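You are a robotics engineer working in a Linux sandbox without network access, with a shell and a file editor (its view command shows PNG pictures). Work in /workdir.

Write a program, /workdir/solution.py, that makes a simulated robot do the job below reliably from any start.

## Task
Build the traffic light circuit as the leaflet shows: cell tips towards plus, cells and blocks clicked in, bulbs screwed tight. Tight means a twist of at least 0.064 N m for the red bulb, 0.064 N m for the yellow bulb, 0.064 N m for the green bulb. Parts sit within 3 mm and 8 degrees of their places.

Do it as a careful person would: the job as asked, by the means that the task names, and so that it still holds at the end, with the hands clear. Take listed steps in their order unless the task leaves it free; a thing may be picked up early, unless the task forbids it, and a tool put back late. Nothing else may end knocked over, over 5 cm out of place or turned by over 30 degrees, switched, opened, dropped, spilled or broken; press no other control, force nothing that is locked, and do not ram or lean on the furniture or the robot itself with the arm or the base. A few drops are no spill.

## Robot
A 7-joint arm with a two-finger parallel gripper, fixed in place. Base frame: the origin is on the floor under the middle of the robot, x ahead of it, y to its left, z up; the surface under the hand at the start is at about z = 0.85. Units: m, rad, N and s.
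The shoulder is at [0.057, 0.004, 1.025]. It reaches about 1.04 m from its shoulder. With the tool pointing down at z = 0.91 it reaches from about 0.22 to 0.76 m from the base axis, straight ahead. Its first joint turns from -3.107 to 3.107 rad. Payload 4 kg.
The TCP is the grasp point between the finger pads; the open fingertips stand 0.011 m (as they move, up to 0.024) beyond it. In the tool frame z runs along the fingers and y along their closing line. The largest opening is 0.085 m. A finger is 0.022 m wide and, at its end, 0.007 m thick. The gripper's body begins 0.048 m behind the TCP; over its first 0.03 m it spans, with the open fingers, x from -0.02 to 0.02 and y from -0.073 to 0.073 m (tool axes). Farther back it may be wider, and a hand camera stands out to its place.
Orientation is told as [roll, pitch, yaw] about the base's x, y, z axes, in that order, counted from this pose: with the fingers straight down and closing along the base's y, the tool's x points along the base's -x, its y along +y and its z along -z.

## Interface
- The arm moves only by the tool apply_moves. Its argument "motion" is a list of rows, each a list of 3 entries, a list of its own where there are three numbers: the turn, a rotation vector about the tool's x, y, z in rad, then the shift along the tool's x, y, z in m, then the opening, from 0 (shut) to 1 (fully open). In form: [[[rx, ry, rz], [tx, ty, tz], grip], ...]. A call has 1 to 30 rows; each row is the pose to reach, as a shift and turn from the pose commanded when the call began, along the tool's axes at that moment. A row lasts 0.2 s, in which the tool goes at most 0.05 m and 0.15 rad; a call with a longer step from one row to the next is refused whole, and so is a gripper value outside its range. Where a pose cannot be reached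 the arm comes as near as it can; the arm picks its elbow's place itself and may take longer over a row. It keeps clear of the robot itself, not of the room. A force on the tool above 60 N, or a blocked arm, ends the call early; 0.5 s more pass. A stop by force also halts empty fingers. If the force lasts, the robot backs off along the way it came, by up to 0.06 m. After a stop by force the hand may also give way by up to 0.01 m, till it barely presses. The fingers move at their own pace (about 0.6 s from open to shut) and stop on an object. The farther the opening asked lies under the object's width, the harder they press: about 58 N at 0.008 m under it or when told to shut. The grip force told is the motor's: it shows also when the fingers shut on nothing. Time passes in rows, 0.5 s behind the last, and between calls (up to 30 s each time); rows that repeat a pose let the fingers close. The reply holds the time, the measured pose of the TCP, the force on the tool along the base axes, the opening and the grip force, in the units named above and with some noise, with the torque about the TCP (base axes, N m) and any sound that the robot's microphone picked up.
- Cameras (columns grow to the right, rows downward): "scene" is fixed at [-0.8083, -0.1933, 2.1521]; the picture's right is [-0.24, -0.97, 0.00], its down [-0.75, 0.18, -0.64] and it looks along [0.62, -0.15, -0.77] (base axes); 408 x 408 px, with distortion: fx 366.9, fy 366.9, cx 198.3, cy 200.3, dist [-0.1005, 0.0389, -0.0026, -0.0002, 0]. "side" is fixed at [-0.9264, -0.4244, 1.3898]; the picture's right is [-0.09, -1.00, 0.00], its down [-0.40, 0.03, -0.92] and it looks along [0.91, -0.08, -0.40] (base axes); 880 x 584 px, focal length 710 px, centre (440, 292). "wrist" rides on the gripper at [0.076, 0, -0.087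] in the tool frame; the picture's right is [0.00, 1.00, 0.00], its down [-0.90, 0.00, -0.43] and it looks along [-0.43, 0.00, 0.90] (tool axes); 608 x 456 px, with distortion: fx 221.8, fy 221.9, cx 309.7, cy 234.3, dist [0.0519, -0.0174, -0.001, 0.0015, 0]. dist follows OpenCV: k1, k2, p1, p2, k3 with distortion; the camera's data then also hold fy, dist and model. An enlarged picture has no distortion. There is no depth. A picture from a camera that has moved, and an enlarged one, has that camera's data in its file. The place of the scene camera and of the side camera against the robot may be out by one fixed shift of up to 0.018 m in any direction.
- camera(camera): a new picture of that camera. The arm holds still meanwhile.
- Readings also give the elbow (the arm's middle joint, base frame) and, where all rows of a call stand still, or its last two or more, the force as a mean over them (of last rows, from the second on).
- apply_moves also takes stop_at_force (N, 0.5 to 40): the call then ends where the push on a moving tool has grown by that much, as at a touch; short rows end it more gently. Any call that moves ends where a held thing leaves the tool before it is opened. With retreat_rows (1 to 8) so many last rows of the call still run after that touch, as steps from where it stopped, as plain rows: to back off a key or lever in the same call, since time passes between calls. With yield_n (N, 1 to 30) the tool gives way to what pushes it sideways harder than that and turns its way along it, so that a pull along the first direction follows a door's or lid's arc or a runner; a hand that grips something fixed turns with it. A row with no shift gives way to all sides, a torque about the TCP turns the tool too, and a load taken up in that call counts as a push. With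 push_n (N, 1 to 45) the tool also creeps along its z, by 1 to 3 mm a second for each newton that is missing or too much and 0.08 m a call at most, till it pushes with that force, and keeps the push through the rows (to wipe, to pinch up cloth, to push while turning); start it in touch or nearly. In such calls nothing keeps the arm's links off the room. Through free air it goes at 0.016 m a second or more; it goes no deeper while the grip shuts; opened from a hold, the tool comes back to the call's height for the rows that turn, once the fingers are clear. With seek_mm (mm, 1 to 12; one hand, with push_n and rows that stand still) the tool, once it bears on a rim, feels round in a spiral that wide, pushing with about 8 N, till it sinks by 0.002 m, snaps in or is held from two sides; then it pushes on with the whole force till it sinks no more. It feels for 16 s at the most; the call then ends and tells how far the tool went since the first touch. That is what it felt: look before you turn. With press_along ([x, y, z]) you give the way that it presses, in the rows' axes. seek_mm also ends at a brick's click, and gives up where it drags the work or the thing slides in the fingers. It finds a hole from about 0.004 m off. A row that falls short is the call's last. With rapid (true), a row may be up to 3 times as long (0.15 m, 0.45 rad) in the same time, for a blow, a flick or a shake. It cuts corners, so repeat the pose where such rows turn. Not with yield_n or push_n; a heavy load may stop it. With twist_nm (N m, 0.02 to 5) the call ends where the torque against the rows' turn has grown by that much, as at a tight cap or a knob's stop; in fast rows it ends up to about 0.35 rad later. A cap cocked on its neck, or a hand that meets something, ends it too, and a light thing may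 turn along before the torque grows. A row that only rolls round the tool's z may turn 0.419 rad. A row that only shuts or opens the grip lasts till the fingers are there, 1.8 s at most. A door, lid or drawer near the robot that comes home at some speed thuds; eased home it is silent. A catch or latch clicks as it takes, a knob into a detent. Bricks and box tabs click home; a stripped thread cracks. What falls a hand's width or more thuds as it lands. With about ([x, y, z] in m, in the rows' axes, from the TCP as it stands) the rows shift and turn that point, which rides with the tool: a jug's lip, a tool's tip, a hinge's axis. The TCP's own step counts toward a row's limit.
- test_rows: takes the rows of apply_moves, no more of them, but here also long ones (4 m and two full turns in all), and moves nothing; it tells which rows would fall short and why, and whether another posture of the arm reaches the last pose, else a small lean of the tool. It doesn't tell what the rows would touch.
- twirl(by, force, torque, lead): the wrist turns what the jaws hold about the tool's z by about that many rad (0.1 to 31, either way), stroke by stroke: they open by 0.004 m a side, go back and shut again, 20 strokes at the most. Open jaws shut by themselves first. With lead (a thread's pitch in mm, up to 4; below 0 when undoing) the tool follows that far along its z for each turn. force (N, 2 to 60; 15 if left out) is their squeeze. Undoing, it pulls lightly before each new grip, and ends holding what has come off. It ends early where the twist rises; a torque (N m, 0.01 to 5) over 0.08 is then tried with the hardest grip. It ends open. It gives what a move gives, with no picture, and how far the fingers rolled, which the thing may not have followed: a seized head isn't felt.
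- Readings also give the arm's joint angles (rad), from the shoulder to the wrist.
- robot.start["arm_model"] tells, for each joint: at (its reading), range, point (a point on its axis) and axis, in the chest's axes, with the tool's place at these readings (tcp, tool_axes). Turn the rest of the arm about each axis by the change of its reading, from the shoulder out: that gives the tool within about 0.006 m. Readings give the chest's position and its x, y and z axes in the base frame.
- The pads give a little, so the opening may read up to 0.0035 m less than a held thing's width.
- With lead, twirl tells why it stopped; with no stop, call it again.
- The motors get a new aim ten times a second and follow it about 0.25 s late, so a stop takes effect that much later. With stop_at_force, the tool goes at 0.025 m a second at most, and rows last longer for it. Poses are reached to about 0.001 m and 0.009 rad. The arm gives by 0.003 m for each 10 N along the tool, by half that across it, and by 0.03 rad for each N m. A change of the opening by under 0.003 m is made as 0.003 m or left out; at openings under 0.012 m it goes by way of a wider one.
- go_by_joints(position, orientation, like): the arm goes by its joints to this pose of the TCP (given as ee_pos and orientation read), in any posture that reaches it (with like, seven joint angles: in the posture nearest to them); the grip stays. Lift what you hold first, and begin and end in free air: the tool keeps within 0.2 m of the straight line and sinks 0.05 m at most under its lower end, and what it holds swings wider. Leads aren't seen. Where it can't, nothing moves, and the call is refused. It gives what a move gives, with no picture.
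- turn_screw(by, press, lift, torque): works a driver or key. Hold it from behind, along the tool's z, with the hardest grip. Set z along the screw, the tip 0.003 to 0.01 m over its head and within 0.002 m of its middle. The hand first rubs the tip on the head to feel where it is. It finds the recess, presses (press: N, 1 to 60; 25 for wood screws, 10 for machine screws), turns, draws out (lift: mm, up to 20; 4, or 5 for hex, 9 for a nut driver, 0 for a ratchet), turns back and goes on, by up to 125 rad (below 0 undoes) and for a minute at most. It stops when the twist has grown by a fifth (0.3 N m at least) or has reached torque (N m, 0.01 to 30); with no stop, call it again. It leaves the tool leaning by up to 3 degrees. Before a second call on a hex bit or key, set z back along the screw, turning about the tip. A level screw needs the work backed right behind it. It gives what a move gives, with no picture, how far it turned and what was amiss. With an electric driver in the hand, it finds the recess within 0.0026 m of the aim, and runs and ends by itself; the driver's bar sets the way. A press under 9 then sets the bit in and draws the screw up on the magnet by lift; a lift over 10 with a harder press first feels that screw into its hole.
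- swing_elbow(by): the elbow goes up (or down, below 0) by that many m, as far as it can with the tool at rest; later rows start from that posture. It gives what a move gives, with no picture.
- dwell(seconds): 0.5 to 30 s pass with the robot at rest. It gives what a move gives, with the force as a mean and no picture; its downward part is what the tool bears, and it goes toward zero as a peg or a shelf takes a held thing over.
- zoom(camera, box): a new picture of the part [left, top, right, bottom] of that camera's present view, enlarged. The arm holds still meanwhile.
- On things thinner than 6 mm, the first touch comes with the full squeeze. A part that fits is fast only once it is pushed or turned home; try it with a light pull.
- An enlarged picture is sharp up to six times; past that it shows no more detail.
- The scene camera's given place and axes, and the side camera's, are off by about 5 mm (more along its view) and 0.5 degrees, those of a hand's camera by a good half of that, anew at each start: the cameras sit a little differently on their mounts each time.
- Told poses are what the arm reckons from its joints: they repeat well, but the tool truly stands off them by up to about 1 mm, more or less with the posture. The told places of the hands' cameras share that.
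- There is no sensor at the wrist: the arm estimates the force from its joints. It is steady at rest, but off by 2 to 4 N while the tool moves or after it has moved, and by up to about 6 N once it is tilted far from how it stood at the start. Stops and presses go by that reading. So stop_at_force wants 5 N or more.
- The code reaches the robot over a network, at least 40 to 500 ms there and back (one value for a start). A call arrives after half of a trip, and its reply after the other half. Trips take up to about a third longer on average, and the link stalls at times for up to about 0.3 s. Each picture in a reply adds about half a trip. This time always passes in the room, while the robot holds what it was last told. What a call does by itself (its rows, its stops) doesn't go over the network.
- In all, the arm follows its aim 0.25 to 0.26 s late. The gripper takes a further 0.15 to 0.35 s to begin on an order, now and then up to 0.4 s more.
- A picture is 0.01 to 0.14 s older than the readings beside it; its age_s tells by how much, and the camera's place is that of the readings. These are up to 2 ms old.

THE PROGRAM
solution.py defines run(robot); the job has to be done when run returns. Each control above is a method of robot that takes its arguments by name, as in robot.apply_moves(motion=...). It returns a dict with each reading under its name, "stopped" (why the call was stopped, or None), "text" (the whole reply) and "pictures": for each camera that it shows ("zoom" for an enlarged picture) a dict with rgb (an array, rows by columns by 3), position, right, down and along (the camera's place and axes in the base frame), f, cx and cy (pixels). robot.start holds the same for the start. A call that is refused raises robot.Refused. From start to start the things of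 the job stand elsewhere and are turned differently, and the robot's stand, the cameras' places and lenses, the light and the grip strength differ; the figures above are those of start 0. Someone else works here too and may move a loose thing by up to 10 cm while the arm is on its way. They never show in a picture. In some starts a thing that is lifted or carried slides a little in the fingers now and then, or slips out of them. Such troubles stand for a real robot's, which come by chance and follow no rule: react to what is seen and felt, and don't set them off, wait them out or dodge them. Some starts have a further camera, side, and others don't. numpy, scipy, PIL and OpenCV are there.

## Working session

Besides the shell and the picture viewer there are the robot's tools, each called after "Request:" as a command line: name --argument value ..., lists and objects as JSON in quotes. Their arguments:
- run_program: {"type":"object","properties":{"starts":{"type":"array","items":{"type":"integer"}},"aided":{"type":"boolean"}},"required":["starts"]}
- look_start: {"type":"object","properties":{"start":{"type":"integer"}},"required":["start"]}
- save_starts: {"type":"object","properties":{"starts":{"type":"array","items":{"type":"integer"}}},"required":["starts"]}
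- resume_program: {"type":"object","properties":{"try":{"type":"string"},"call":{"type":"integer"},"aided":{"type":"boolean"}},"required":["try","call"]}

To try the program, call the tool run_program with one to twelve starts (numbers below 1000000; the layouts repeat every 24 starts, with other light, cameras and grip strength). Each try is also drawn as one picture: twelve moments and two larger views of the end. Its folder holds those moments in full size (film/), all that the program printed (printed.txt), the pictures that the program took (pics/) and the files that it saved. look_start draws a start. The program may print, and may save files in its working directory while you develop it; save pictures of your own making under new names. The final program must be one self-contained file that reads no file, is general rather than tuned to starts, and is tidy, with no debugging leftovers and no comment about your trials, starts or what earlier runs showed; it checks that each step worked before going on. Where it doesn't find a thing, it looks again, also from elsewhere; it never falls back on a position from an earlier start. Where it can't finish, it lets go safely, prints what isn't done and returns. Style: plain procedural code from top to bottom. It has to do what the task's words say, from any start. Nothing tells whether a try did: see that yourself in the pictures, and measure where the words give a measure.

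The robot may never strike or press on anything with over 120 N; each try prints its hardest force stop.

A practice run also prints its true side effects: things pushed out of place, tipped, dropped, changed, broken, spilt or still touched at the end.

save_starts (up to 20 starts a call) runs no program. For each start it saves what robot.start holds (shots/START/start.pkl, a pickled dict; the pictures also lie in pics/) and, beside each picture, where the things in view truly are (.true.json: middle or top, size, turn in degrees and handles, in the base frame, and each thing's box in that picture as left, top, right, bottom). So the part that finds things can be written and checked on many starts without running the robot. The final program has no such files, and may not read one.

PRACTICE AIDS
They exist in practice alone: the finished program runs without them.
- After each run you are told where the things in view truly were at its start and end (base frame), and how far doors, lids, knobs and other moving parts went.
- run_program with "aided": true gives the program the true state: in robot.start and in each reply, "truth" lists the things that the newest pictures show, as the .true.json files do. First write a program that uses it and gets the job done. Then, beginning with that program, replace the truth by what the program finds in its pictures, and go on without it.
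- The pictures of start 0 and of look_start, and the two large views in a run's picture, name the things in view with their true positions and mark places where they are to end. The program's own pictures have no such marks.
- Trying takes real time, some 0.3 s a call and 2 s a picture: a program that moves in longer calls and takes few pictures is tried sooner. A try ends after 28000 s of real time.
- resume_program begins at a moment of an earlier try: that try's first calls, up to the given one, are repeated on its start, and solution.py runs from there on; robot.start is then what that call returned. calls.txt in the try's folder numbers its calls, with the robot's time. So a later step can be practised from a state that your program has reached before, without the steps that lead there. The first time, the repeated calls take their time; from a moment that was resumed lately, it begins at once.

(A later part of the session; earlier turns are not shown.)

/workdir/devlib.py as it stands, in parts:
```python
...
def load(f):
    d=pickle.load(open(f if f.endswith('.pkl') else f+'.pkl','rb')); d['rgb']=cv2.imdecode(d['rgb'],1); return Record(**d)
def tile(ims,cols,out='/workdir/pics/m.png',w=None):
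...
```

View /workdir/pics/m.png

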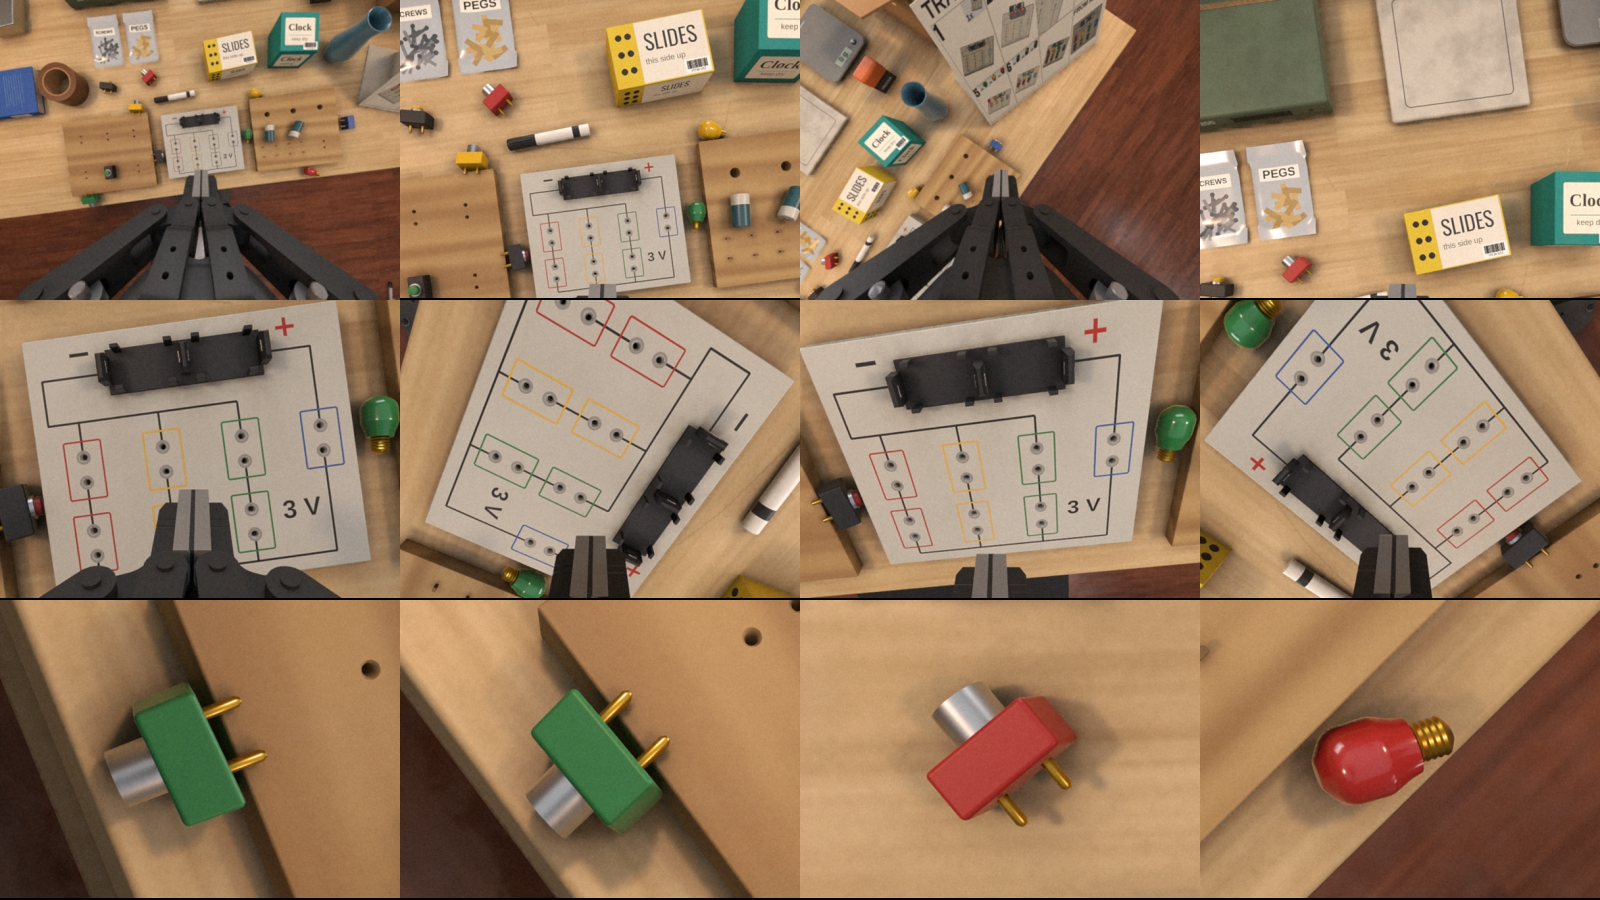

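```bash
cd /workdir && ls && ls src data runs
```

```text
__pycache__
build.py
data
devlib.py
lib.py
main.py
mont.py
pics
runs
shots
solution.py
src
start0
tr.py
data:
0
11
13
16
20
23
3
4
5
6
7
8

runs:
003_start0
004_start0
005_start0
006_start2
007_start0
008_start0
009_start0
010_start1
011_start0
011_start11
011_start13
011_start16
011_start20
011_start23
011_start3
011_start4
011_start5
011_start6
011_start7
011_start8
012_start3

src:
10_base.py
20_arm.py
30_pictures.py
```

```bash
cd /workdir && cat src/10_base.py src/20_arm.py src/30_pictures.py
```

```text
"""Builds the traffic light circuit: cells, fuse, bulb holders, bulbs, button blocks.

Every part is found by fitting its shape to wrist camera pictures. Parts that lie on their
side are first stood up in the holes of a tray; all are then taken from above and put in.
Lengths are in metres. A pose is a pair (position, rotation matrix) in the base frame.
"""
from itertools import product
from types import SimpleNamespace as Record

import cv2
import numpy as np
from scipy import ndimage
from scipy.optimize import least_squares
from scipy.spatial.transform import Rotation

MM = 0.001
DEG = np.pi / 180
X, Y, Z = np.eye(3)


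class Trouble(Exception):
    """A step did not work; the text says what was seen or felt."""


# ---------------------------------------------------------------- geometry

def turn(vector):
    return Rotation.from_rotvec(vector).as_matrix()


def turn_of(matrix):
    return Rotation.from_matrix(matrix).as_rotvec()


def length(vector):
    return np.linalg.norm(vector, axis=-1)


def unit(vector):
    return vector / np.maximum(length(vector), 1e-12)[..., None]


def wrap(angle):
    return (angle + np.pi) % (2 * np.pi) - np.pi


def place(pose, points):
    return np.asarray(points) @ pose[1].T + pose[0]


def chain(outer, inner):
    return place(outer, inner[0]), outer[1] @ inner[1]


def invert(pose):
    return -pose[1].T @ pose[0], pose[1].T


def shifted(pose, shift):
    return pose[0] + shift, pose[1]


def apart(a, b):
    """Distance and angle between two poses."""
    return length(a[0] - b[0]), length(turn_of(a[1].T @ b[1]))


def level_pose(x, y, z, yaw):
    return np.array([x, y, z]), turn(Z * yaw)


def yaw_of(pose):
    return np.arctan2(pose[1][1, 0], pose[1][0, 0])


def grid(*axes):
    return np.stack(np.meshgrid(*axes, indexing="ij"), -1).reshape(-1, len(axes))


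# ---------------------------------------------------------------- arm

DOWN = np.diag([-1.0, 1.0, -1.0])
FULL_GAP = 0.085


def read_arm(start):
    model = start["arm_model"]
    chest = np.array(start["chest position"]), np.array(start["chest axes"]).T
    points = place(chest, model["point"])
    return Record(at=np.array(model["at"]), limits=np.array(model["range"]), points=points,
                  axes=unit(np.array(model["axis"]) @ chest[1].T), shoulder=points[0] * [1, 1, 0],
                  tool=(place(chest, model["tcp"]), tool_pose(start)[1]))


def tool_pose(reply):
    return np.array(reply["ee_pos"]), Rotation.from_euler("xyz", reply["orientation"]).as_matrix() @ DOWN


def forward(arm, joints):
    """Tool pose and Jacobian at these joint angles."""
    pose, points, axes = (np.zeros(3), np.eye(3)), [], []
    for point, axis, step in zip(arm.points, arm.axes, turn(arm.axes * (joints - arm.at)[:, None])):
        points.append(place(pose, point))
        axes.append(pose[1] @ axis)
        pose = chain(pose, (point - step @ point, step))
    tool = chain(pose, arm.tool)
    return tool, np.vstack([np.cross(axes, tool[0] - points).T, np.transpose(axes)])


def azimuth(arm, point):
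    return np.arctan2(*(point - arm.shoulder)[1::-1])


def posture(arm, pose):
    """Joint angles with the elbow up that reach the pose with some room to spare, or None."""
    wrist = pose[0] - 0.31 * pose[1][:, 2]
    joints = np.array([azimuth(arm, wrist), 0.5, 0.0, 1.5, 0.0, 1.14, 0.0])
    joints[6] = wrap(joints[0] - yaw_of(pose)) * -1
    free = [0, 1, 3, 4, 5, 6]
    for _ in range(30):
        tool, jacobian = forward(arm, joints)
        error = np.r_[pose[0] - tool[0], turn_of(pose[1] @ tool[1].T)]
        if length(error) < 1e-3:
            break
        part = jacobian[:, free]
        step = np.linalg.solve(part.T @ part + 1e-5 * np.eye(6), part.T @ error)
        joints[free] += step * min(1.0, 0.5 / np.abs(step).max())
    else:
        return None
    joints = wrap(joints)
    spare = np.minimum(joints - arm.limits[:, 0], arm.limits[:, 1] - joints)
    return joints if spare.min() > 0.1 and joints[3] > 0.25 and joints[5] > 0.25 else None


def keep(job, reply):
    """Takes over the readings of a reply."""
    job.reply = reply
    job.tool = tool_pose(reply)
    job.gap = reply["finger_gap"]
    job.sounds += str(reply.get("heard", ""))
    return reply


def follow(job, poses, hold=0, **options):
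    """Runs through the poses, a row each; False if the move was stopped."""
    poses = list(poses) + [poses[-1]] * hold
    origin = job.tool
    for first in range(0, len(poses), 30):
        steps = [chain(invert(origin), pose) for pose in poses[first:first + 30]]
        rows = [[turn_of(step[1]).tolist(), step[0].tolist(), job.opening / FULL_GAP] for step in steps]
        if keep(job, job.robot.apply_moves(motion=rows, **options))["stopped"]:
            return False
        origin = poses[first:first + 30][-1]
    return True


def between(a, b, stride=0.04, swing=0.13):
    """Poses on the straight way from a (left out) to b."""
    distance, angle = apart(a, b)
    count = int(max(distance / stride, angle / swing)) + 1
    spin = turn_of(a[1].T @ b[1])
    return [(a[0] + (b[0] - a[0]) * k, a[1] @ turn(spin * k)) for k in np.arange(1, count + 1) / count]


def move(job, pose, stride=0.04, hold=0, **options):
    return follow(job, between(job.tool, pose, stride), hold, **options)


def set_opening(job, opening):
    job.opening = float(np.clip(opening, 0.0, FULL_GAP))
    follow(job, [job.tool])


def go_by_joints(job, pose, joints):
    angles = Rotation.from_matrix(pose[1] @ DOWN).as_euler("xyz")
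    keep(job, job.robot.go_by_joints(position=pose[0].tolist(), orientation=angles.tolist(), like=joints.tolist()))


def swing_path(job, start, goal, joints):
    """Poses from start round the shoulder to goal, turned the way that the joints allow."""
    arm, now = job.arm, np.array(job.reply["joint angles"])
    radii = [length((pose[0] - arm.shoulder)[:2]) for pose in (start, goal)]
    angles = [azimuth(arm, pose[0]) for pose in (start, goal)]
    slips = [turn_of(forward(arm, q)[0][1].T @ pose[1]) for q, pose in ((now, start), (joints, goal))]
    fine = [start]
    for k in np.linspace(0, 1, 121)[1:]:
        radius, angle, height, slip = (a + (b - a) * k for a, b in (radii, angles, (start[0][2], goal[0][2]), slips))
        position = arm.shoulder + [radius * np.cos(angle), radius * np.sin(angle), height]
        fine.append((position, forward(arm, now + (joints - now) * k)[0][1] @ turn(slip)))
    steps = [max(np.array(apart(a, b)) / (0.04, 0.13)) for a, b in zip(fine, fine[1:])]
    path, last, total = [], start, 0.0
    for pose, step, after in zip(fine[1:], steps, steps[1:] + [2.0]):
        total += step
        if total + after > 1:
            path += between(last, pose, 0.045, 0.14)
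            last, total = pose, 0.0
    return path


# ---------------------------------------------------------------- pictures

def camera_pose(picture):
    """The told pose of a picture's camera; the columns are right, down and along."""
    axes = Rotation.from_matrix(np.column_stack([picture[key] for key in ("right", "down", "along")]))
    return np.array(picture["position"], float), axes.as_matrix()


def make_view(job, picture):
    told = camera_pose(picture)
    return Record(rgb=np.asarray(picture["rgb"]), told=told, pose=chain(told, job.mount_error),
                  focal=np.array([picture["f"], picture.get("fy", picture["f"])]),
                  centre=np.array([picture["cx"], picture["cy"]]) - 0.5, dist=picture.get("dist"),
                  tool=chain(told, invert(job.mount)), gap=job.gap)


def project(view, points):
    """Pixels (column, row) and depths of points."""
    local = (np.asarray(points) - view.pose[0]) @ view.pose[1]
    flat = local[..., :2] / np.maximum(local[..., 2:], 1e-3)
    if view.dist is not None:
        k1, k2, p1, p2 = view.dist[:4]
        x, y = flat[..., 0], flat[..., 1]
        r2 = np.minimum(x * x + y * y, 3.5)
        skew = np.stack([2 * p1 * x * y + p2 * (r2 + 2 * x * x), p1 * (r2 + 2 * y * y) + 2 * p2 * x * y], -1)
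        flat = flat * (1 + k1 * r2 + k2 * r2 * r2)[..., None] + skew
    return flat * view.focal + view.centre, local[..., 2]


def sample(image, pixels, outside=0):
    """The image's values at an array of pixels, shaped rows by columns by 2."""
    pixels = np.clip(pixels, -9, 9000).astype(np.float32)
    return cv2.remap(image, pixels, None, cv2.INTER_LINEAR, borderValue=(outside,) * 4)


def wide_picture(job):
    return make_view(job, job.robot.camera(camera="wrist")["pictures"]["wrist"])


def close_picture(job, point, radius):
    """An enlarged picture that holds a ball of this radius round the point."""
    lens = job.lens
    lens.pose = chain(chain(job.tool, job.mount), job.mount_error)
    pixels, _ = project(lens, point + radius * unit(grid(*[[-1.0, 0.0, 1.0]] * 3)))
    size = np.array(lens.rgb.shape[1::-1], float)
    half = size * np.clip((np.ptp(pixels, axis=0) / size).max(), 1 / 6, 0.9) / 2
    middle = np.clip((pixels.min(0) + pixels.max(0)) / 2, half, size - half)
    reply = job.robot.zoom(camera="wrist", box=np.r_[middle - half, middle + half].tolist())
    return make_view(job, reply["pictures"]["zoom"])


def lookout(job, angle, radius, height, lean=25 * DEG, twist=0.0):
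    """The tool pose that has the camera at these polar coordinates round the shoulder."""
    axes = turn(Z * angle) @ turn(Y * -lean) @ turn(Z * (np.pi + twist)) @ DOWN
    eye = job.arm.shoulder + [radius * np.cos(angle), radius * np.sin(angle), height]
    return eye - axes @ job.mount[0], axes


def open_job(robot):
    start = robot.start
    job = Record(robot=robot, arm=read_arm(start), sounds="", opening=FULL_GAP, mount_error=(np.zeros(3), np.eye(3)))
    keep(job, start)
    picture = start["pictures"]["wrist"]
    job.mount = chain(invert(job.tool), camera_pose(picture))
    job.lens = make_view(job, picture)
    return job
```

```bash
cd /workdir && cat solution.py && cat devlib.py && cat tr.py && cat build.py
```

```text
import sys,os; sys.path.insert(0,'/workdir')
from main import *
from devlib import *
import lib,tr
def transit(job,goal):
    q=posture(job.arm,goal)
    if q is None: print('no ik',goal[0]); return False
    ok=follow(job,swing_path(job,job.tool,goal,q))
    d,a=apart(job.tool,goal)
    if d>0.006 or a>0.03 or not ok: print('short',d,a,job.reply['stopped'],job.reply['joint angles'],q.round(2)); go_by_joints(job,goal,q)
    return True
def run(robot):
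    s=int(os.getcwd().split('start')[-1]); T=tr.truth(s%24); D=f'/workdir/data/{s}/'; os.makedirs(D,exist_ok=True)
    job=open_job(robot); job.mount=(lib.CAMP,lib.CAMR)
    def sv(tag,v): save(D+tag,v,ee=job.tool)
    job.opening=0.0; move(job,shifted(job.tool,Z*(1.2-job.tool[0][2])))
    p=lookout(job,30*DEG,0.34,1.33); go_by_joints(job,p,posture(job.arm,p))
    for k,a in enumerate((30,-15,-60)):
        transit(job,lookout(job,a*DEG,0.34,1.33)); sv(f'ring{k}',wide_picture(job))
    b=[t for t in T if t['name']=='circuit board'][0]; c=np.array(b['centre']); a0=azimuth(job.arm,c); rb=length((c-job.arm.shoulder)[:2])
    for k,(a,r) in enumerate([(a,0.34) for a in (0,-30,-60)]+[(a,0.6) for a in (-48,-24,0,24,48)]+[(a,0.34) for a in (60,30)]):
        transit(job,lookout(job,a0+a*DEG,r,1.33)); sv(f'sv{k}',wide_picture(job))
        sv(f'sz{k}',make_view(job,robot.zoom(camera='wrist',box=[152,40,456,268])['pictures']['zoom']))
    for k,(da,dr,lean,tw) in enumerate(((0,0,25,0),(0.2,-0.04,0,2.0),(-0.2,-0.04,0,-2.0),(0,0.12,-10,0),(0,-0.12,40,0))):
        if transit(job,lookout(job,a0+da,rb+dr,1.12,lean*DEG,tw)): sv(f'cal{k}',close_picture(job,c,0.11))
    P=[t for t in T if any(k in t['name'] for k in('holder','block','bulb','cell')) and 'board' not in t['name']]
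    P.sort(key=lambda t:-azimuth(job.arm,np.array(t['centre'])))
    for i,t in enumerate(P):
        c=np.array(t['centre']); a=azimuth(job.arm,c); r=length((c-job.arm.shoulder)[:2])
        for k,(side,dr) in enumerate(((0.11,0.02),(0,-0.11),(-0.11,0.02))):
            rr=np.clip(r+dr,0.24,0.66 if k!=1 else 0.56)
            if transit(job,lookout(job,a+side/rr,rr,1.15)): save(D+f'p{i:02d}_{k}',close_picture(job,c,0.045),ee=job.tool,truth=t)
import pickle,cv2,os,glob,numpy as np
from types import SimpleNamespace as Record
def save(tag,v,**kw):
    d={k:x for k,x in vars(v).items() if k in('rgb','told','pose','focal','centre','dist','tool','gap')}; d['rgb']=cv2.imencode('.png',d['rgb'])[1]; d.update(kw); pickle.dump(d,open(tag+'.pkl','wb'))
def load(f):
    d=pickle.load(open(f if f.endswith('.pkl') else f+'.pkl','rb')); d['rgb']=cv2.imdecode(d['rgb'],1); return Record(**d)
def tile(ims,cols,out='/workdir/pics/m.png',w=None):
    if w: ims=[cv2.resize(i,(w,int(i.shape[0]*w/i.shape[1])),interpolation=cv2.INTER_AREA) for i in ims]
    H=max(i.shape[0] for i in ims);W=max(i.shape[1] for i in ims)
    M=np.zeros((H*((len(ims)+cols-1)//cols),W*cols,3),np.uint8)
    for k,i in enumerate(ims):
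        if i.ndim==2: i=np.dstack([i]*3)
        M[k//cols*H:k//cols*H+i.shape[0],k%cols*W:k%cols*W+i.shape[1]]=i
    cv2.imwrite(out,M[...,::-1])
import json,sys,glob
def truth(s):
    T={}
    for c in ['side','scene','wrist']:
        try: d=json.load(open(f'/workdir/shots/{s}/pics/000_{c}.true.json'))
        except FileNotFoundError: continue
        for t in d['things']:
            T[(t['name'],tuple(t['centre']))]=t
    return list(T.values())
if __name__=='__main__':
  for s in map(int,sys.argv[1:]):
    print('== start',s)
    for t in sorted(truth(s),key=lambda t:t['name']):
        print('  %-22s'%t['name'],t['centre'],t['size'],t['yaw'],t['tilt'],{k:v for k,v in t.items() if k not in('name','centre','size','yaw','tilt','box','foot_top_z')})
import glob,sys
src=''.join(open(f).read() for f in sorted(glob.glob('/workdir/src/*.py'))).rstrip()+'\n'
open('/workdir/main.py','w').write(src)
if 'final' in sys.argv: open('/workdir/solution.py','w').write(src)
```

Request:
run_program --starts '[0,5,7,8,11,13,16,20]' --aided true

```text
start 0: the program ran to its end; ended at 148 s after 119 calls; force stops 0; side effects: none; picture: runs/013_start0/film.png
truly, at the start (base frame, m): circuit board middle [0.306, -0.324, 0.871], turned -139.0 degrees; round cell middle [0.084, -0.362, 0.881], turned 77.0 degrees; round cell middle [0.019, -0.475, 0.881], turned 138.0 degrees; fuse block middle [-0.005, -0.517, 0.875], turned -138.0 degrees; red bulb holder middle [0.548, -0.138, 0.879], turned -135.0 degrees; yellow bulb holder middle [0.725, -0.072, 0.871], turned 161.0 degrees; green bulb holder middle [0.605, -0.081, 0.879], turned -135.0 degrees; red bulb middle [0.132, -0.548, 0.877], turned -138.0 degrees; yellow bulb middle [0.191, -0.494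, 0.877], turned -138.0 degrees; green bulb middle [0.073, -0.602, 0.877], turned -138.0 degrees; red button block middle [0.414, -0.117, 0.876], turned -135.0 degrees; yellow button block middle [0.451, -0.243, 0.865], turned -135.0 degrees; green button block middle [0.588, 0.062, 0.862], turned -158.0 degrees; plug block board middle [0.509, -0.099, 0.859], turned -135.0 degrees; parcel tape roll middle [0.735, -0.184, 0.874], turned 45.0 degrees; board marker middle [0.463, -0.364, 0.859], turned 49.0 degrees
truly, at the end (base frame, m): circuit board middle [0.306, -0.324, 0.871], turned -139.0 degrees; round cell middle [0.084, -0.362, 0.881], turned 77.0 degrees; round cell middle [0.019, -0.475, 0.881], turned 138.0 degrees; fuse block middle [-0.005, -0.517, 0.875], turned -138.0 degrees; red bulb holder middle [0.548, -0.138, 0.879], turned -135.0 degrees; yellow bulb holder middle [0.725, -0.072, 0.871], turned 161.0 degrees; green bulb holder middle [0.605, -0.081, 0.879], turned -135.0 degrees; red bulb middle [0.132, -0.548, 0.877], turned -138.0 degrees; yellow bulb middle [0.191, -0.494, 0.877], turned -138.0 degrees; green bulb middle [0.073, -0.602, 0.877], turned -138.0 degrees; red button block middle [0.414, -0.117, 0.876], turned -135.0 degrees; yellow button block middle [0.451, -0.243, 0.865], turned -135.0 degrees; green button block middle [0.588, 0.062, 0.862], turned -158.0 degrees; bulb board middle [0.091, -0.503, 0.862], turned -138.0 degrees; circuit leaflet middle [-0.159, -0.864, 0.983], turned -158.0 degrees; flower vase middle [0.148, -0.771, 0.915], turned 45.0 degrees
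no ik [ 0.23182182 -0.22628639  1.00418088]

start 5: the program ran to its end; ended at 137 s after 119 calls; force stops 0; side effects: none; picture: runs/013_start5/film.png
truly, at the start (base frame, m): circuit board middle [0.48, -0.1, 0.871], turned -90.0 degrees; round cell middle [0.484, -0.45, 0.881], turned 49.0 degrees; round cell middle [0.642, -0.559, 0.863], turned -143.0 degrees; fuse block middle [0.425, -0.47, 0.875], turned -90.0 degrees; red bulb holder middle [0.516, 0.199, 0.879], turned -93.0 degrees; yellow bulb holder middle [0.511, 0.119, 0.879], turned -93.0 degrees; green bulb holder middle [0.521, 0.279, 0.879], turned -93.0 degrees; red bulb middle [0.54, -0.39, 0.877], turned -90.0 degrees; yellow bulb middle [0.626, -0.243, 0.864], turned -23.0 degrees; green bulb middle [0.61, -0.399, 0.864], turned 83.0 degrees; red button block middle [0.513, 0.046, 0.862], turned -172.0 degrees; yellow button block middle [0.699, 0.117, 0.862], turned -24.0 degrees; green button block middle [0.406, 0.205, 0.876], turned -93.0 degrees; board marker middle [0.635, -0.03, 0.859], turned 94.0 degrees; big barcoded slide box middle [0.72, -0.21, 0.877], turned -86.0 degrees; bulb board middle [0.48, -0.39, 0.862], turned -90.0 degrees
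truly, at the end (base frame, m): circuit board middle [0.48, -0.1, 0.871], turned -90.0 degrees; round cell middle [0.484, -0.45, 0.881], turned 49.0 degrees; round cell middle [0.642, -0.559, 0.863], turned -143.0 degrees; fuse block middle [0.425, -0.47, 0.875], turned -90.0 degrees; red bulb holder middle [0.516, 0.199, 0.879], turned -93.0 degrees; yellow bulb holder middle [0.511, 0.119, 0.879], turned -93.0 degrees; green bulb holder middle [0.521, 0.279, 0.879], turned -93.0 degrees; red bulb middle [0.54, -0.39, 0.877], turned -90.0 degrees; yellow bulb middle [0.626, -0.243, 0.864], turned -23.0 degrees; green bulb middle [0.61, -0.399, 0.864], turned 83.0 degrees; red button block middle [0.513, 0.046, 0.862], turned -172.0 degrees; yellow button block middle [0.699, 0.117, 0.862], turned -24.0 degrees; green button block middle [0.406, 0.205, 0.876], turned -93.0 degrees; bulb board middle [0.48, -0.39, 0.862], turned -90.0 degrees; circuit leaflet middle [0.514, -0.789, 0.983], turned -110.0 degrees; flower vase middle [0.7, -0.54, 0.915], turned 90.0 degrees
no ik [ 0.36065626 -0.07158477  1.00418088]

start 7: the program ran to its end; ended at 129 s after 119 calls; force stops 0; side effects: none; picture: runs/013_start7/film.png
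truly, at the start (base frame, m): circuit board middle [0.279, -0.306, 0.871], turned 47.0 degrees; round cell middle [-0.054, -0.517, 0.881], turned -145.0 degrees; round cell middle [0.172, -0.583, 0.881], turned -3.0 degrees; fuse block middle [0.001, -0.537, 0.875], turned -134.0 degrees; red bulb holder middle [0.67, -0.055, 0.866], turned 45.0 degrees; yellow bulb holder middle [0.388, -0.03, 0.865], turned 132.0 degrees; green bulb holder middle [0.605, -0.081, 0.879], turned -135.0 degrees; red bulb middle [0.02, -0.398, 0.864], turned 81.0 degrees; yellow bulb middle [0.195, -0.503, 0.877], turned -134.0 degrees; green bulb middle [0.083, -0.617, 0.877], turned -134.0 degrees; red button block middle [0.351, -0.155, 0.862], turned -134.0 degrees; yellow button block middle [0.562, 0.106, 0.862], turned 81.0 degrees; green button block middle [0.636, -0.266, 0.862], turned -53.0 degrees; bulb board middle [0.096, -0.518, 0.862], turned -134.0 degrees; clock box middle [0.276, -0.686, 0.89], turned -143.0 degrees
truly, at the end (base frame, m): circuit board middle [0.279, -0.306, 0.871], turned 47.0 degrees; round cell middle [-0.054, -0.517, 0.881], turned -145.0 degrees; round cell middle [0.172, -0.583, 0.881], turned -3.0 degrees; fuse block middle [0.001, -0.537, 0.875], turned -134.0 degrees; red bulb holder middle [0.67, -0.055, 0.866], turned 45.0 degrees; yellow bulb holder middle [0.388, -0.03, 0.865], turned 132.0 degrees; green bulb holder middle [0.605, -0.081, 0.879], turned -135.0 degrees; red bulb middle [0.02, -0.398, 0.864], turned 81.0 degrees; yellow bulb middle [0.195, -0.503, 0.877], turned -134.0 degrees; green bulb middle [0.083, -0.617, 0.877], turned -134.0 degrees; red button block middle [0.351, -0.155, 0.862], turned -134.0 degrees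; yellow button block middle [0.562, 0.106, 0.862], turned 81.0 degrees; green button block middle [0.636, -0.266, 0.862], turned -53.0 degrees; bulb board middle [0.096, -0.518, 0.862], turned -134.0 degrees; circuit leaflet middle [-0.159, -0.855, 0.983], turned -155.0 degrees; flower vase middle [0.148, -0.771, 0.915], turned 45.0 degrees
no ik [ 0.20759943 -0.20623873  1.00418088]

start 8: the program ran to its end; ended at 161 s after 119 calls; force stops 0; side effects: none; picture: runs/013_start8/film.png
truly, at the start (base frame, m): circuit board middle [0.377, -0.426, 0.871], turned -133.0 degrees; round cell middle [0.177, -0.778, 0.881], turned 10.0 degrees; round cell middle [0.365, -0.597, 0.863], turned -40.0 degrees; fuse block middle [0.132, -0.497, 0.862], turned 125.0 degrees; red bulb holder middle [0.64, -0.372, 0.865], turned -53.0 degrees; yellow bulb holder middle [0.564, -0.072, 0.866], turned 135.0 degrees; green bulb holder middle [0.675, -0.223, 0.879], turned -135.0 degrees; red bulb middle [0.269, -0.752, 0.864], turned 136.0 degrees; yellow bulb middle [0.269, -0.636, 0.877], turned -135.0 degrees; green bulb middle [0.269, -0.541, 0.864], turned -63.0 degrees; red button block middle [0.498, -0.132, 0.865], turned 163.0 degrees; yellow button block middle [0.726, -0.135, 0.862], turned 45.0 degrees; green button block middle [0.541, -0.202, 0.876], turned -135.0 degrees; bulb board middle [0.17, -0.651, 0.862], turned -135.0 degrees
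truly, at the end (base frame, m): circuit board middle [0.377, -0.426, 0.871], turned -133.0 degrees; round cell middle [0.177, -0.778, 0.881], turned 10.0 degrees; round cell middle [0.365, -0.597, 0.863], turned -40.0 degrees; fuse block middle [0.132, -0.497, 0.862], turned 125.0 degrees; red bulb holder middle [0.64, -0.372, 0.865], turned -53.0 degrees; yellow bulb holder middle [0.564, -0.072, 0.866], turned 135.0 degrees; green bulb holder middle [0.675, -0.223, 0.879], turned -135.0 degrees; red bulb middle [0.269, -0.752, 0.864], turned 136.0 degrees; yellow bulb middle [0.269, -0.636, 0.877], turned -135.0 degrees; green bulb middle [0.269, -0.541, 0.864], turned -63.0 degrees; red button block middle [0.498, -0.132, 0.865], turned 163.0 degrees; yellow button block middle [0.726, -0.135, 0.862], turned 45.0 degrees; green button block middle [0.541, -0.202, 0.876], turned -135.0 degrees; bulb board middle [0.17, -0.651, 0.862], turned -135.0 degrees
no ik [ 0.30379792 -0.32755302  1.00418088]

start 11: the program ran to its end; ended at 123 s after 119 calls; force stops 0; side effects: none; picture: runs/013_start11/film.png
truly, at the start (base frame, m): circuit board middle [0.474, -0.309, 0.871], turned -137.0 degrees; round cell middle [0.257, -0.644, 0.881], turned -176.0 degrees; round cell middle [0.343, -0.627, 0.881], turned 62.0 degrees; fuse block middle [0.18, -0.562, 0.875], turned -135.0 degrees; red bulb holder middle [0.725, -0.173, 0.879], turned -135.0 degrees; yellow bulb holder middle [0.731, -0.442, 0.862], turned -39.0 degrees; green bulb holder middle [0.781, -0.117, 0.879], turned -135.0 degrees; red bulb middle [0.494, -0.539, 0.864], turned 107.0 degrees; yellow bulb middle [0.372, -0.425, 0.862], turned 120.0 degrees; green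 bulb middle [0.141, -0.488, 0.864], turned 10.0 degrees; red button block middle [0.59, -0.152, 0.876], turned -135.0 degrees; yellow button block middle [0.686, 0.067, 0.862], turned -115.0 degrees; green button block middle [0.647, -0.096, 0.876], turned -135.0 degrees; plug block board middle [0.686, -0.134, 0.859], turned -135.0 degrees; board marker middle [0.64, -0.4, 0.859], turned 49.0 degrees
truly, at the end (base frame, m): circuit board middle [0.474, -0.309, 0.871], turned -137.0 degrees; round cell middle [0.257, -0.644, 0.881], turned -176.0 degrees; round cell middle [0.343, -0.627, 0.881], turned 62.0 degrees; fuse block middle [0.18, -0.562, 0.875], turned -135.0 degrees; red bulb holder middle [0.725, -0.173, 0.879], turned -135.0 degrees; yellow bulb holder middle [0.731, -0.442, 0.862], turned -39.0 degrees; green bulb holder middle [0.781, -0.117, 0.879], turned -135.0 degrees; red bulb middle [0.494, -0.539, 0.864], turned 107.0 degrees; yellow bulb middle [0.372, -0.425, 0.862], turned 120.0 degrees; green bulb middle [0.141, -0.488, 0.864], turned 10.0 degrees; red button block middle [0.59, -0.152, 0.876], turned -135.0 degrees; yellow button block middle [0.686, 0.067, 0.862], turned -115.0 degrees; green button block middle [0.647, -0.096, 0.876], turned -135.0 degrees; bulb board middle [0.276, -0.545, 0.862], turned -135.0 degrees; circuit leaflet middle [0.014, -0.863, 0.983], turned -151.0 degrees
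no ik [ 0.3757039  -0.23559544  1.00418088]

start 13: the program ran to its end; ended at 174 s after 119 calls; force stops 0; side effects: none; picture: runs/013_start13/film.png
truly, at the start (base frame, m): circuit board middle [0.364, -0.289, 0.871], turned -137.0 degrees; round cell middle [0.315, -0.608, 0.863], turned -145.0 degrees; round cell middle [0.023, -0.476, 0.875], turned -39.0 degrees; fuse block middle [0.074, -0.527, 0.875], turned -135.0 degrees; red bulb holder middle [0.394, -0.12, 0.866], turned 35.0 degrees; yellow bulb holder middle [0.714, -0.305, 0.862], turned -77.0 degrees; green bulb holder middle [0.829, -0.026, 0.862], turned 177.0 degrees; red bulb middle [0.349, -0.512, 0.864], turned 97.0 degrees; yellow bulb middle [0.102, -0.377, 0.864], turned 151.0 degrees; green bulb middle [0.155, -0.608, 0.877], turned -135.0 degrees; red button block middle [0.607, -0.298, 0.862], turned -56.0 degrees; yellow button block middle [0.598, -0.004, 0.876], turned -135.0 degrees; green button block middle [0.708, 0.005, 0.862], turned 104.0 degrees; plug block board middle [0.58, -0.099, 0.859], turned -135.0 degrees; board marker middle [0.534, -0.364, 0.859], turned 49.0 degrees; parcel tape roll middle [0.806, -0.184, 0.874], turned 45.0 degrees
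truly, at the end (base frame, m): circuit board middle [0.364, -0.289, 0.871], turned -137.0 degrees; round cell middle [0.315, -0.608, 0.863], turned -145.0 degrees; round cell middle [0.023, -0.476, 0.875], turned -39.0 degrees; fuse block middle [0.074, -0.527, 0.875], turned -135.0 degrees; red bulb holder middle [0.394, -0.12, 0.866], turned 35.0 degrees; yellow bulb holder middle [0.714, -0.305, 0.862], turned -77.0 degrees; green bulb holder middle [0.829, -0.026, 0.862], turned 177.0 degrees; red bulb middle [0.349, -0.512, 0.864], turned 97.0 degrees; yellow bulb middle [0.102, -0.377, 0.864], turned 151.0 degrees; green bulb middle [0.155, -0.608, 0.877], turned -135.0 degrees; red button block middle [0.607, -0.298, 0.862], turned -56.0 degrees; yellow button block middle [0.598, -0.004, 0.876], turned -135.0 degrees; green button block middle [0.708, 0.005, 0.862], turned 104.0 degrees; bulb board middle [0.17, -0.509, 0.862], turned -135.0 degrees; circuit leaflet middle [-0.052, -0.851, 0.983], turned -151.0 degrees
no ik [ 0.27511312 -0.20444544  1.00418088]

start 16: the program ran to its end; ended at 127 s after 119 calls; force stops 0; side effects: none; picture: runs/013_start16/film.png
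truly, at the start (base frame, m): circuit board middle [0.445, -0.375, 0.871], turned -135.0 degrees; round cell middle [0.305, -0.787, 0.863], turned -153.0 degrees; round cell middle [0.197, -0.48, 0.881], turned 55.0 degrees; fuse block middle [0.145, -0.598, 0.875], turned -135.0 degrees; red bulb holder middle [0.807, -0.2, 0.865], turned -45.0 degrees; yellow bulb holder middle [0.577, -0.306, 0.866], turned -135.0 degrees; green bulb holder middle [0.746, -0.152, 0.879], turned -135.0 degrees; red bulb middle [0.283, -0.622, 0.877], turned -135.0 degrees; yellow bulb middle [0.306, -0.44, 0.864], turned 163.0 degrees; green bulb middle [0.384, -0.617, 0.864], turned 29.0 degrees; red button block middle [0.555, -0.188, 0.876], turned -135.0 degrees; yellow button block middle [0.668, -0.074, 0.876], turned -135.0 degrees; green button block middle [0.514, -0.119, 0.865], turned 120.0 degrees; bulb board middle [0.24, -0.58, 0.862], turned -135.0 degrees; big barcoded slide box middle [0.537, -0.622, 0.877], turned -131.0 degrees; board marker middle [0.604, -0.435, 0.859], turned 49.0 degrees
truly, at the end (base frame, m): circuit board middle [0.445, -0.375, 0.871], turned -135.0 degrees; round cell middle [0.305, -0.787, 0.863], turned -153.0 degrees; round cell middle [0.197, -0.48, 0.881], turned 55.0 degrees; fuse block middle [0.145, -0.598, 0.875], turned -135.0 degrees; red bulb holder middle [0.807, -0.2, 0.865], turned -45.0 degrees; yellow bulb holder middle [0.577, -0.306, 0.866], turned -135.0 degrees; green bulb holder middle [0.746, -0.152, 0.879], turned -135.0 degrees; red bulb middle [0.283, -0.622, 0.877], turned -135.0 degrees; yellow bulb middle [0.306, -0.44, 0.864], turned 163.0 degrees; green bulb middle [0.384, -0.617, 0.864], turned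 29.0 degrees; red button block middle [0.555, -0.188, 0.876], turned -135.0 degrees; yellow button block middle [0.668, -0.074, 0.876], turned -135.0 degrees; green button block middle [0.514, -0.119, 0.865], turned 120.0 degrees; bulb board middle [0.24, -0.58, 0.862], turned -135.0 degrees; circuit leaflet middle [0.022, -0.932, 0.983], turned -145.0 degrees; flower vase middle [0.29, -0.842, 0.915], turned 45.0 degrees
no ik [ 0.35710564 -0.28941418  1.00418088]

start 20: the program ran to its end; ended at 172 s after 119 calls; force stops 0; side effects: none; picture: runs/013_start20/film.png
truly, at the start (base frame, m): circuit board middle [0.368, -0.274, 0.871], turned -137.0 degrees; round cell middle [0.25, -0.435, 0.881], turned 70.0 degrees; round cell middle [0.156, -0.592, 0.881], turned -175.0 degrees; fuse block middle [0.046, -0.453, 0.866], turned 138.0 degrees; red bulb holder middle [0.696, 0.011, 0.866], turned 41.0 degrees; yellow bulb holder middle [0.576, -0.193, 0.879], turned -139.0 degrees; green bulb holder middle [0.696, -0.087, 0.879], turned -139.0 degrees; red bulb middle [0.312, -0.578, 0.864], turned 120.0 degrees; yellow bulb middle [0.141, -0.349, 0.862], turned 28.0 degrees; green bulb middle [0.204, -0.664, 0.864], turned 41.0 degrees; red button block middle [0.504, -0.11, 0.876], turned -139.0 degrees; yellow button block middle [0.571, 0.079, 0.862], turned 112.0 degrees; green button block middle [0.564, -0.057, 0.876], turned -139.0 degrees; plug block board middle [0.6, -0.098, 0.859], turned -139.0 degrees; board marker middle [0.534, -0.364, 0.859], turned 49.0 degrees
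truly, at the end (base frame, m): circuit board middle [0.368, -0.274, 0.871], turned -137.0 degrees; round cell middle [0.25, -0.435, 0.881], turned 70.0 degrees; round cell middle [0.156, -0.592, 0.881], turned -175.0 degrees; fuse block middle [0.046, -0.453, 0.866], turned 138.0 degrees; red bulb holder middle [0.696, 0.011, 0.866], turned 41.0 degrees; yellow bulb holder middle [0.576, -0.193, 0.879], turned -139.0 degrees; green bulb holder middle [0.696, -0.087, 0.879], turned -139.0 degrees; red bulb middle [0.312, -0.578, 0.864], turned 120.0 degrees; yellow bulb middle [0.141, -0.349, 0.862], turned 28.0 degrees; green bulb middle [0.204, -0.664, 0.864], turned 41.0 degrees; red button block middle [0.504, -0.11, 0.876], turned -139.0 degrees; yellow button block middle [0.571, 0.079, 0.862], turned 112.0 degrees; green button block middle [0.564, -0.057, 0.876], turned -139.0 degrees; bulb board middle [0.17, -0.509, 0.862], turned -135.0 degrees; circuit leaflet middle [-0.09, -0.861, 0.983], turned -154.0 degrees
no ik [ 0.27629971 -0.19250516  1.00418088]
```

```bash
cd /workdir && rm -f pics/m.png && python3 - <<'E'
from devlib import *
ims=[load(f'data/13/sv{k}').rgb for k in range(10)]+[load(f'data/13/ring{k}').rgb for k in range(2)]
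tile(ims,4,w=480)
E
```

```text
(no output)
```

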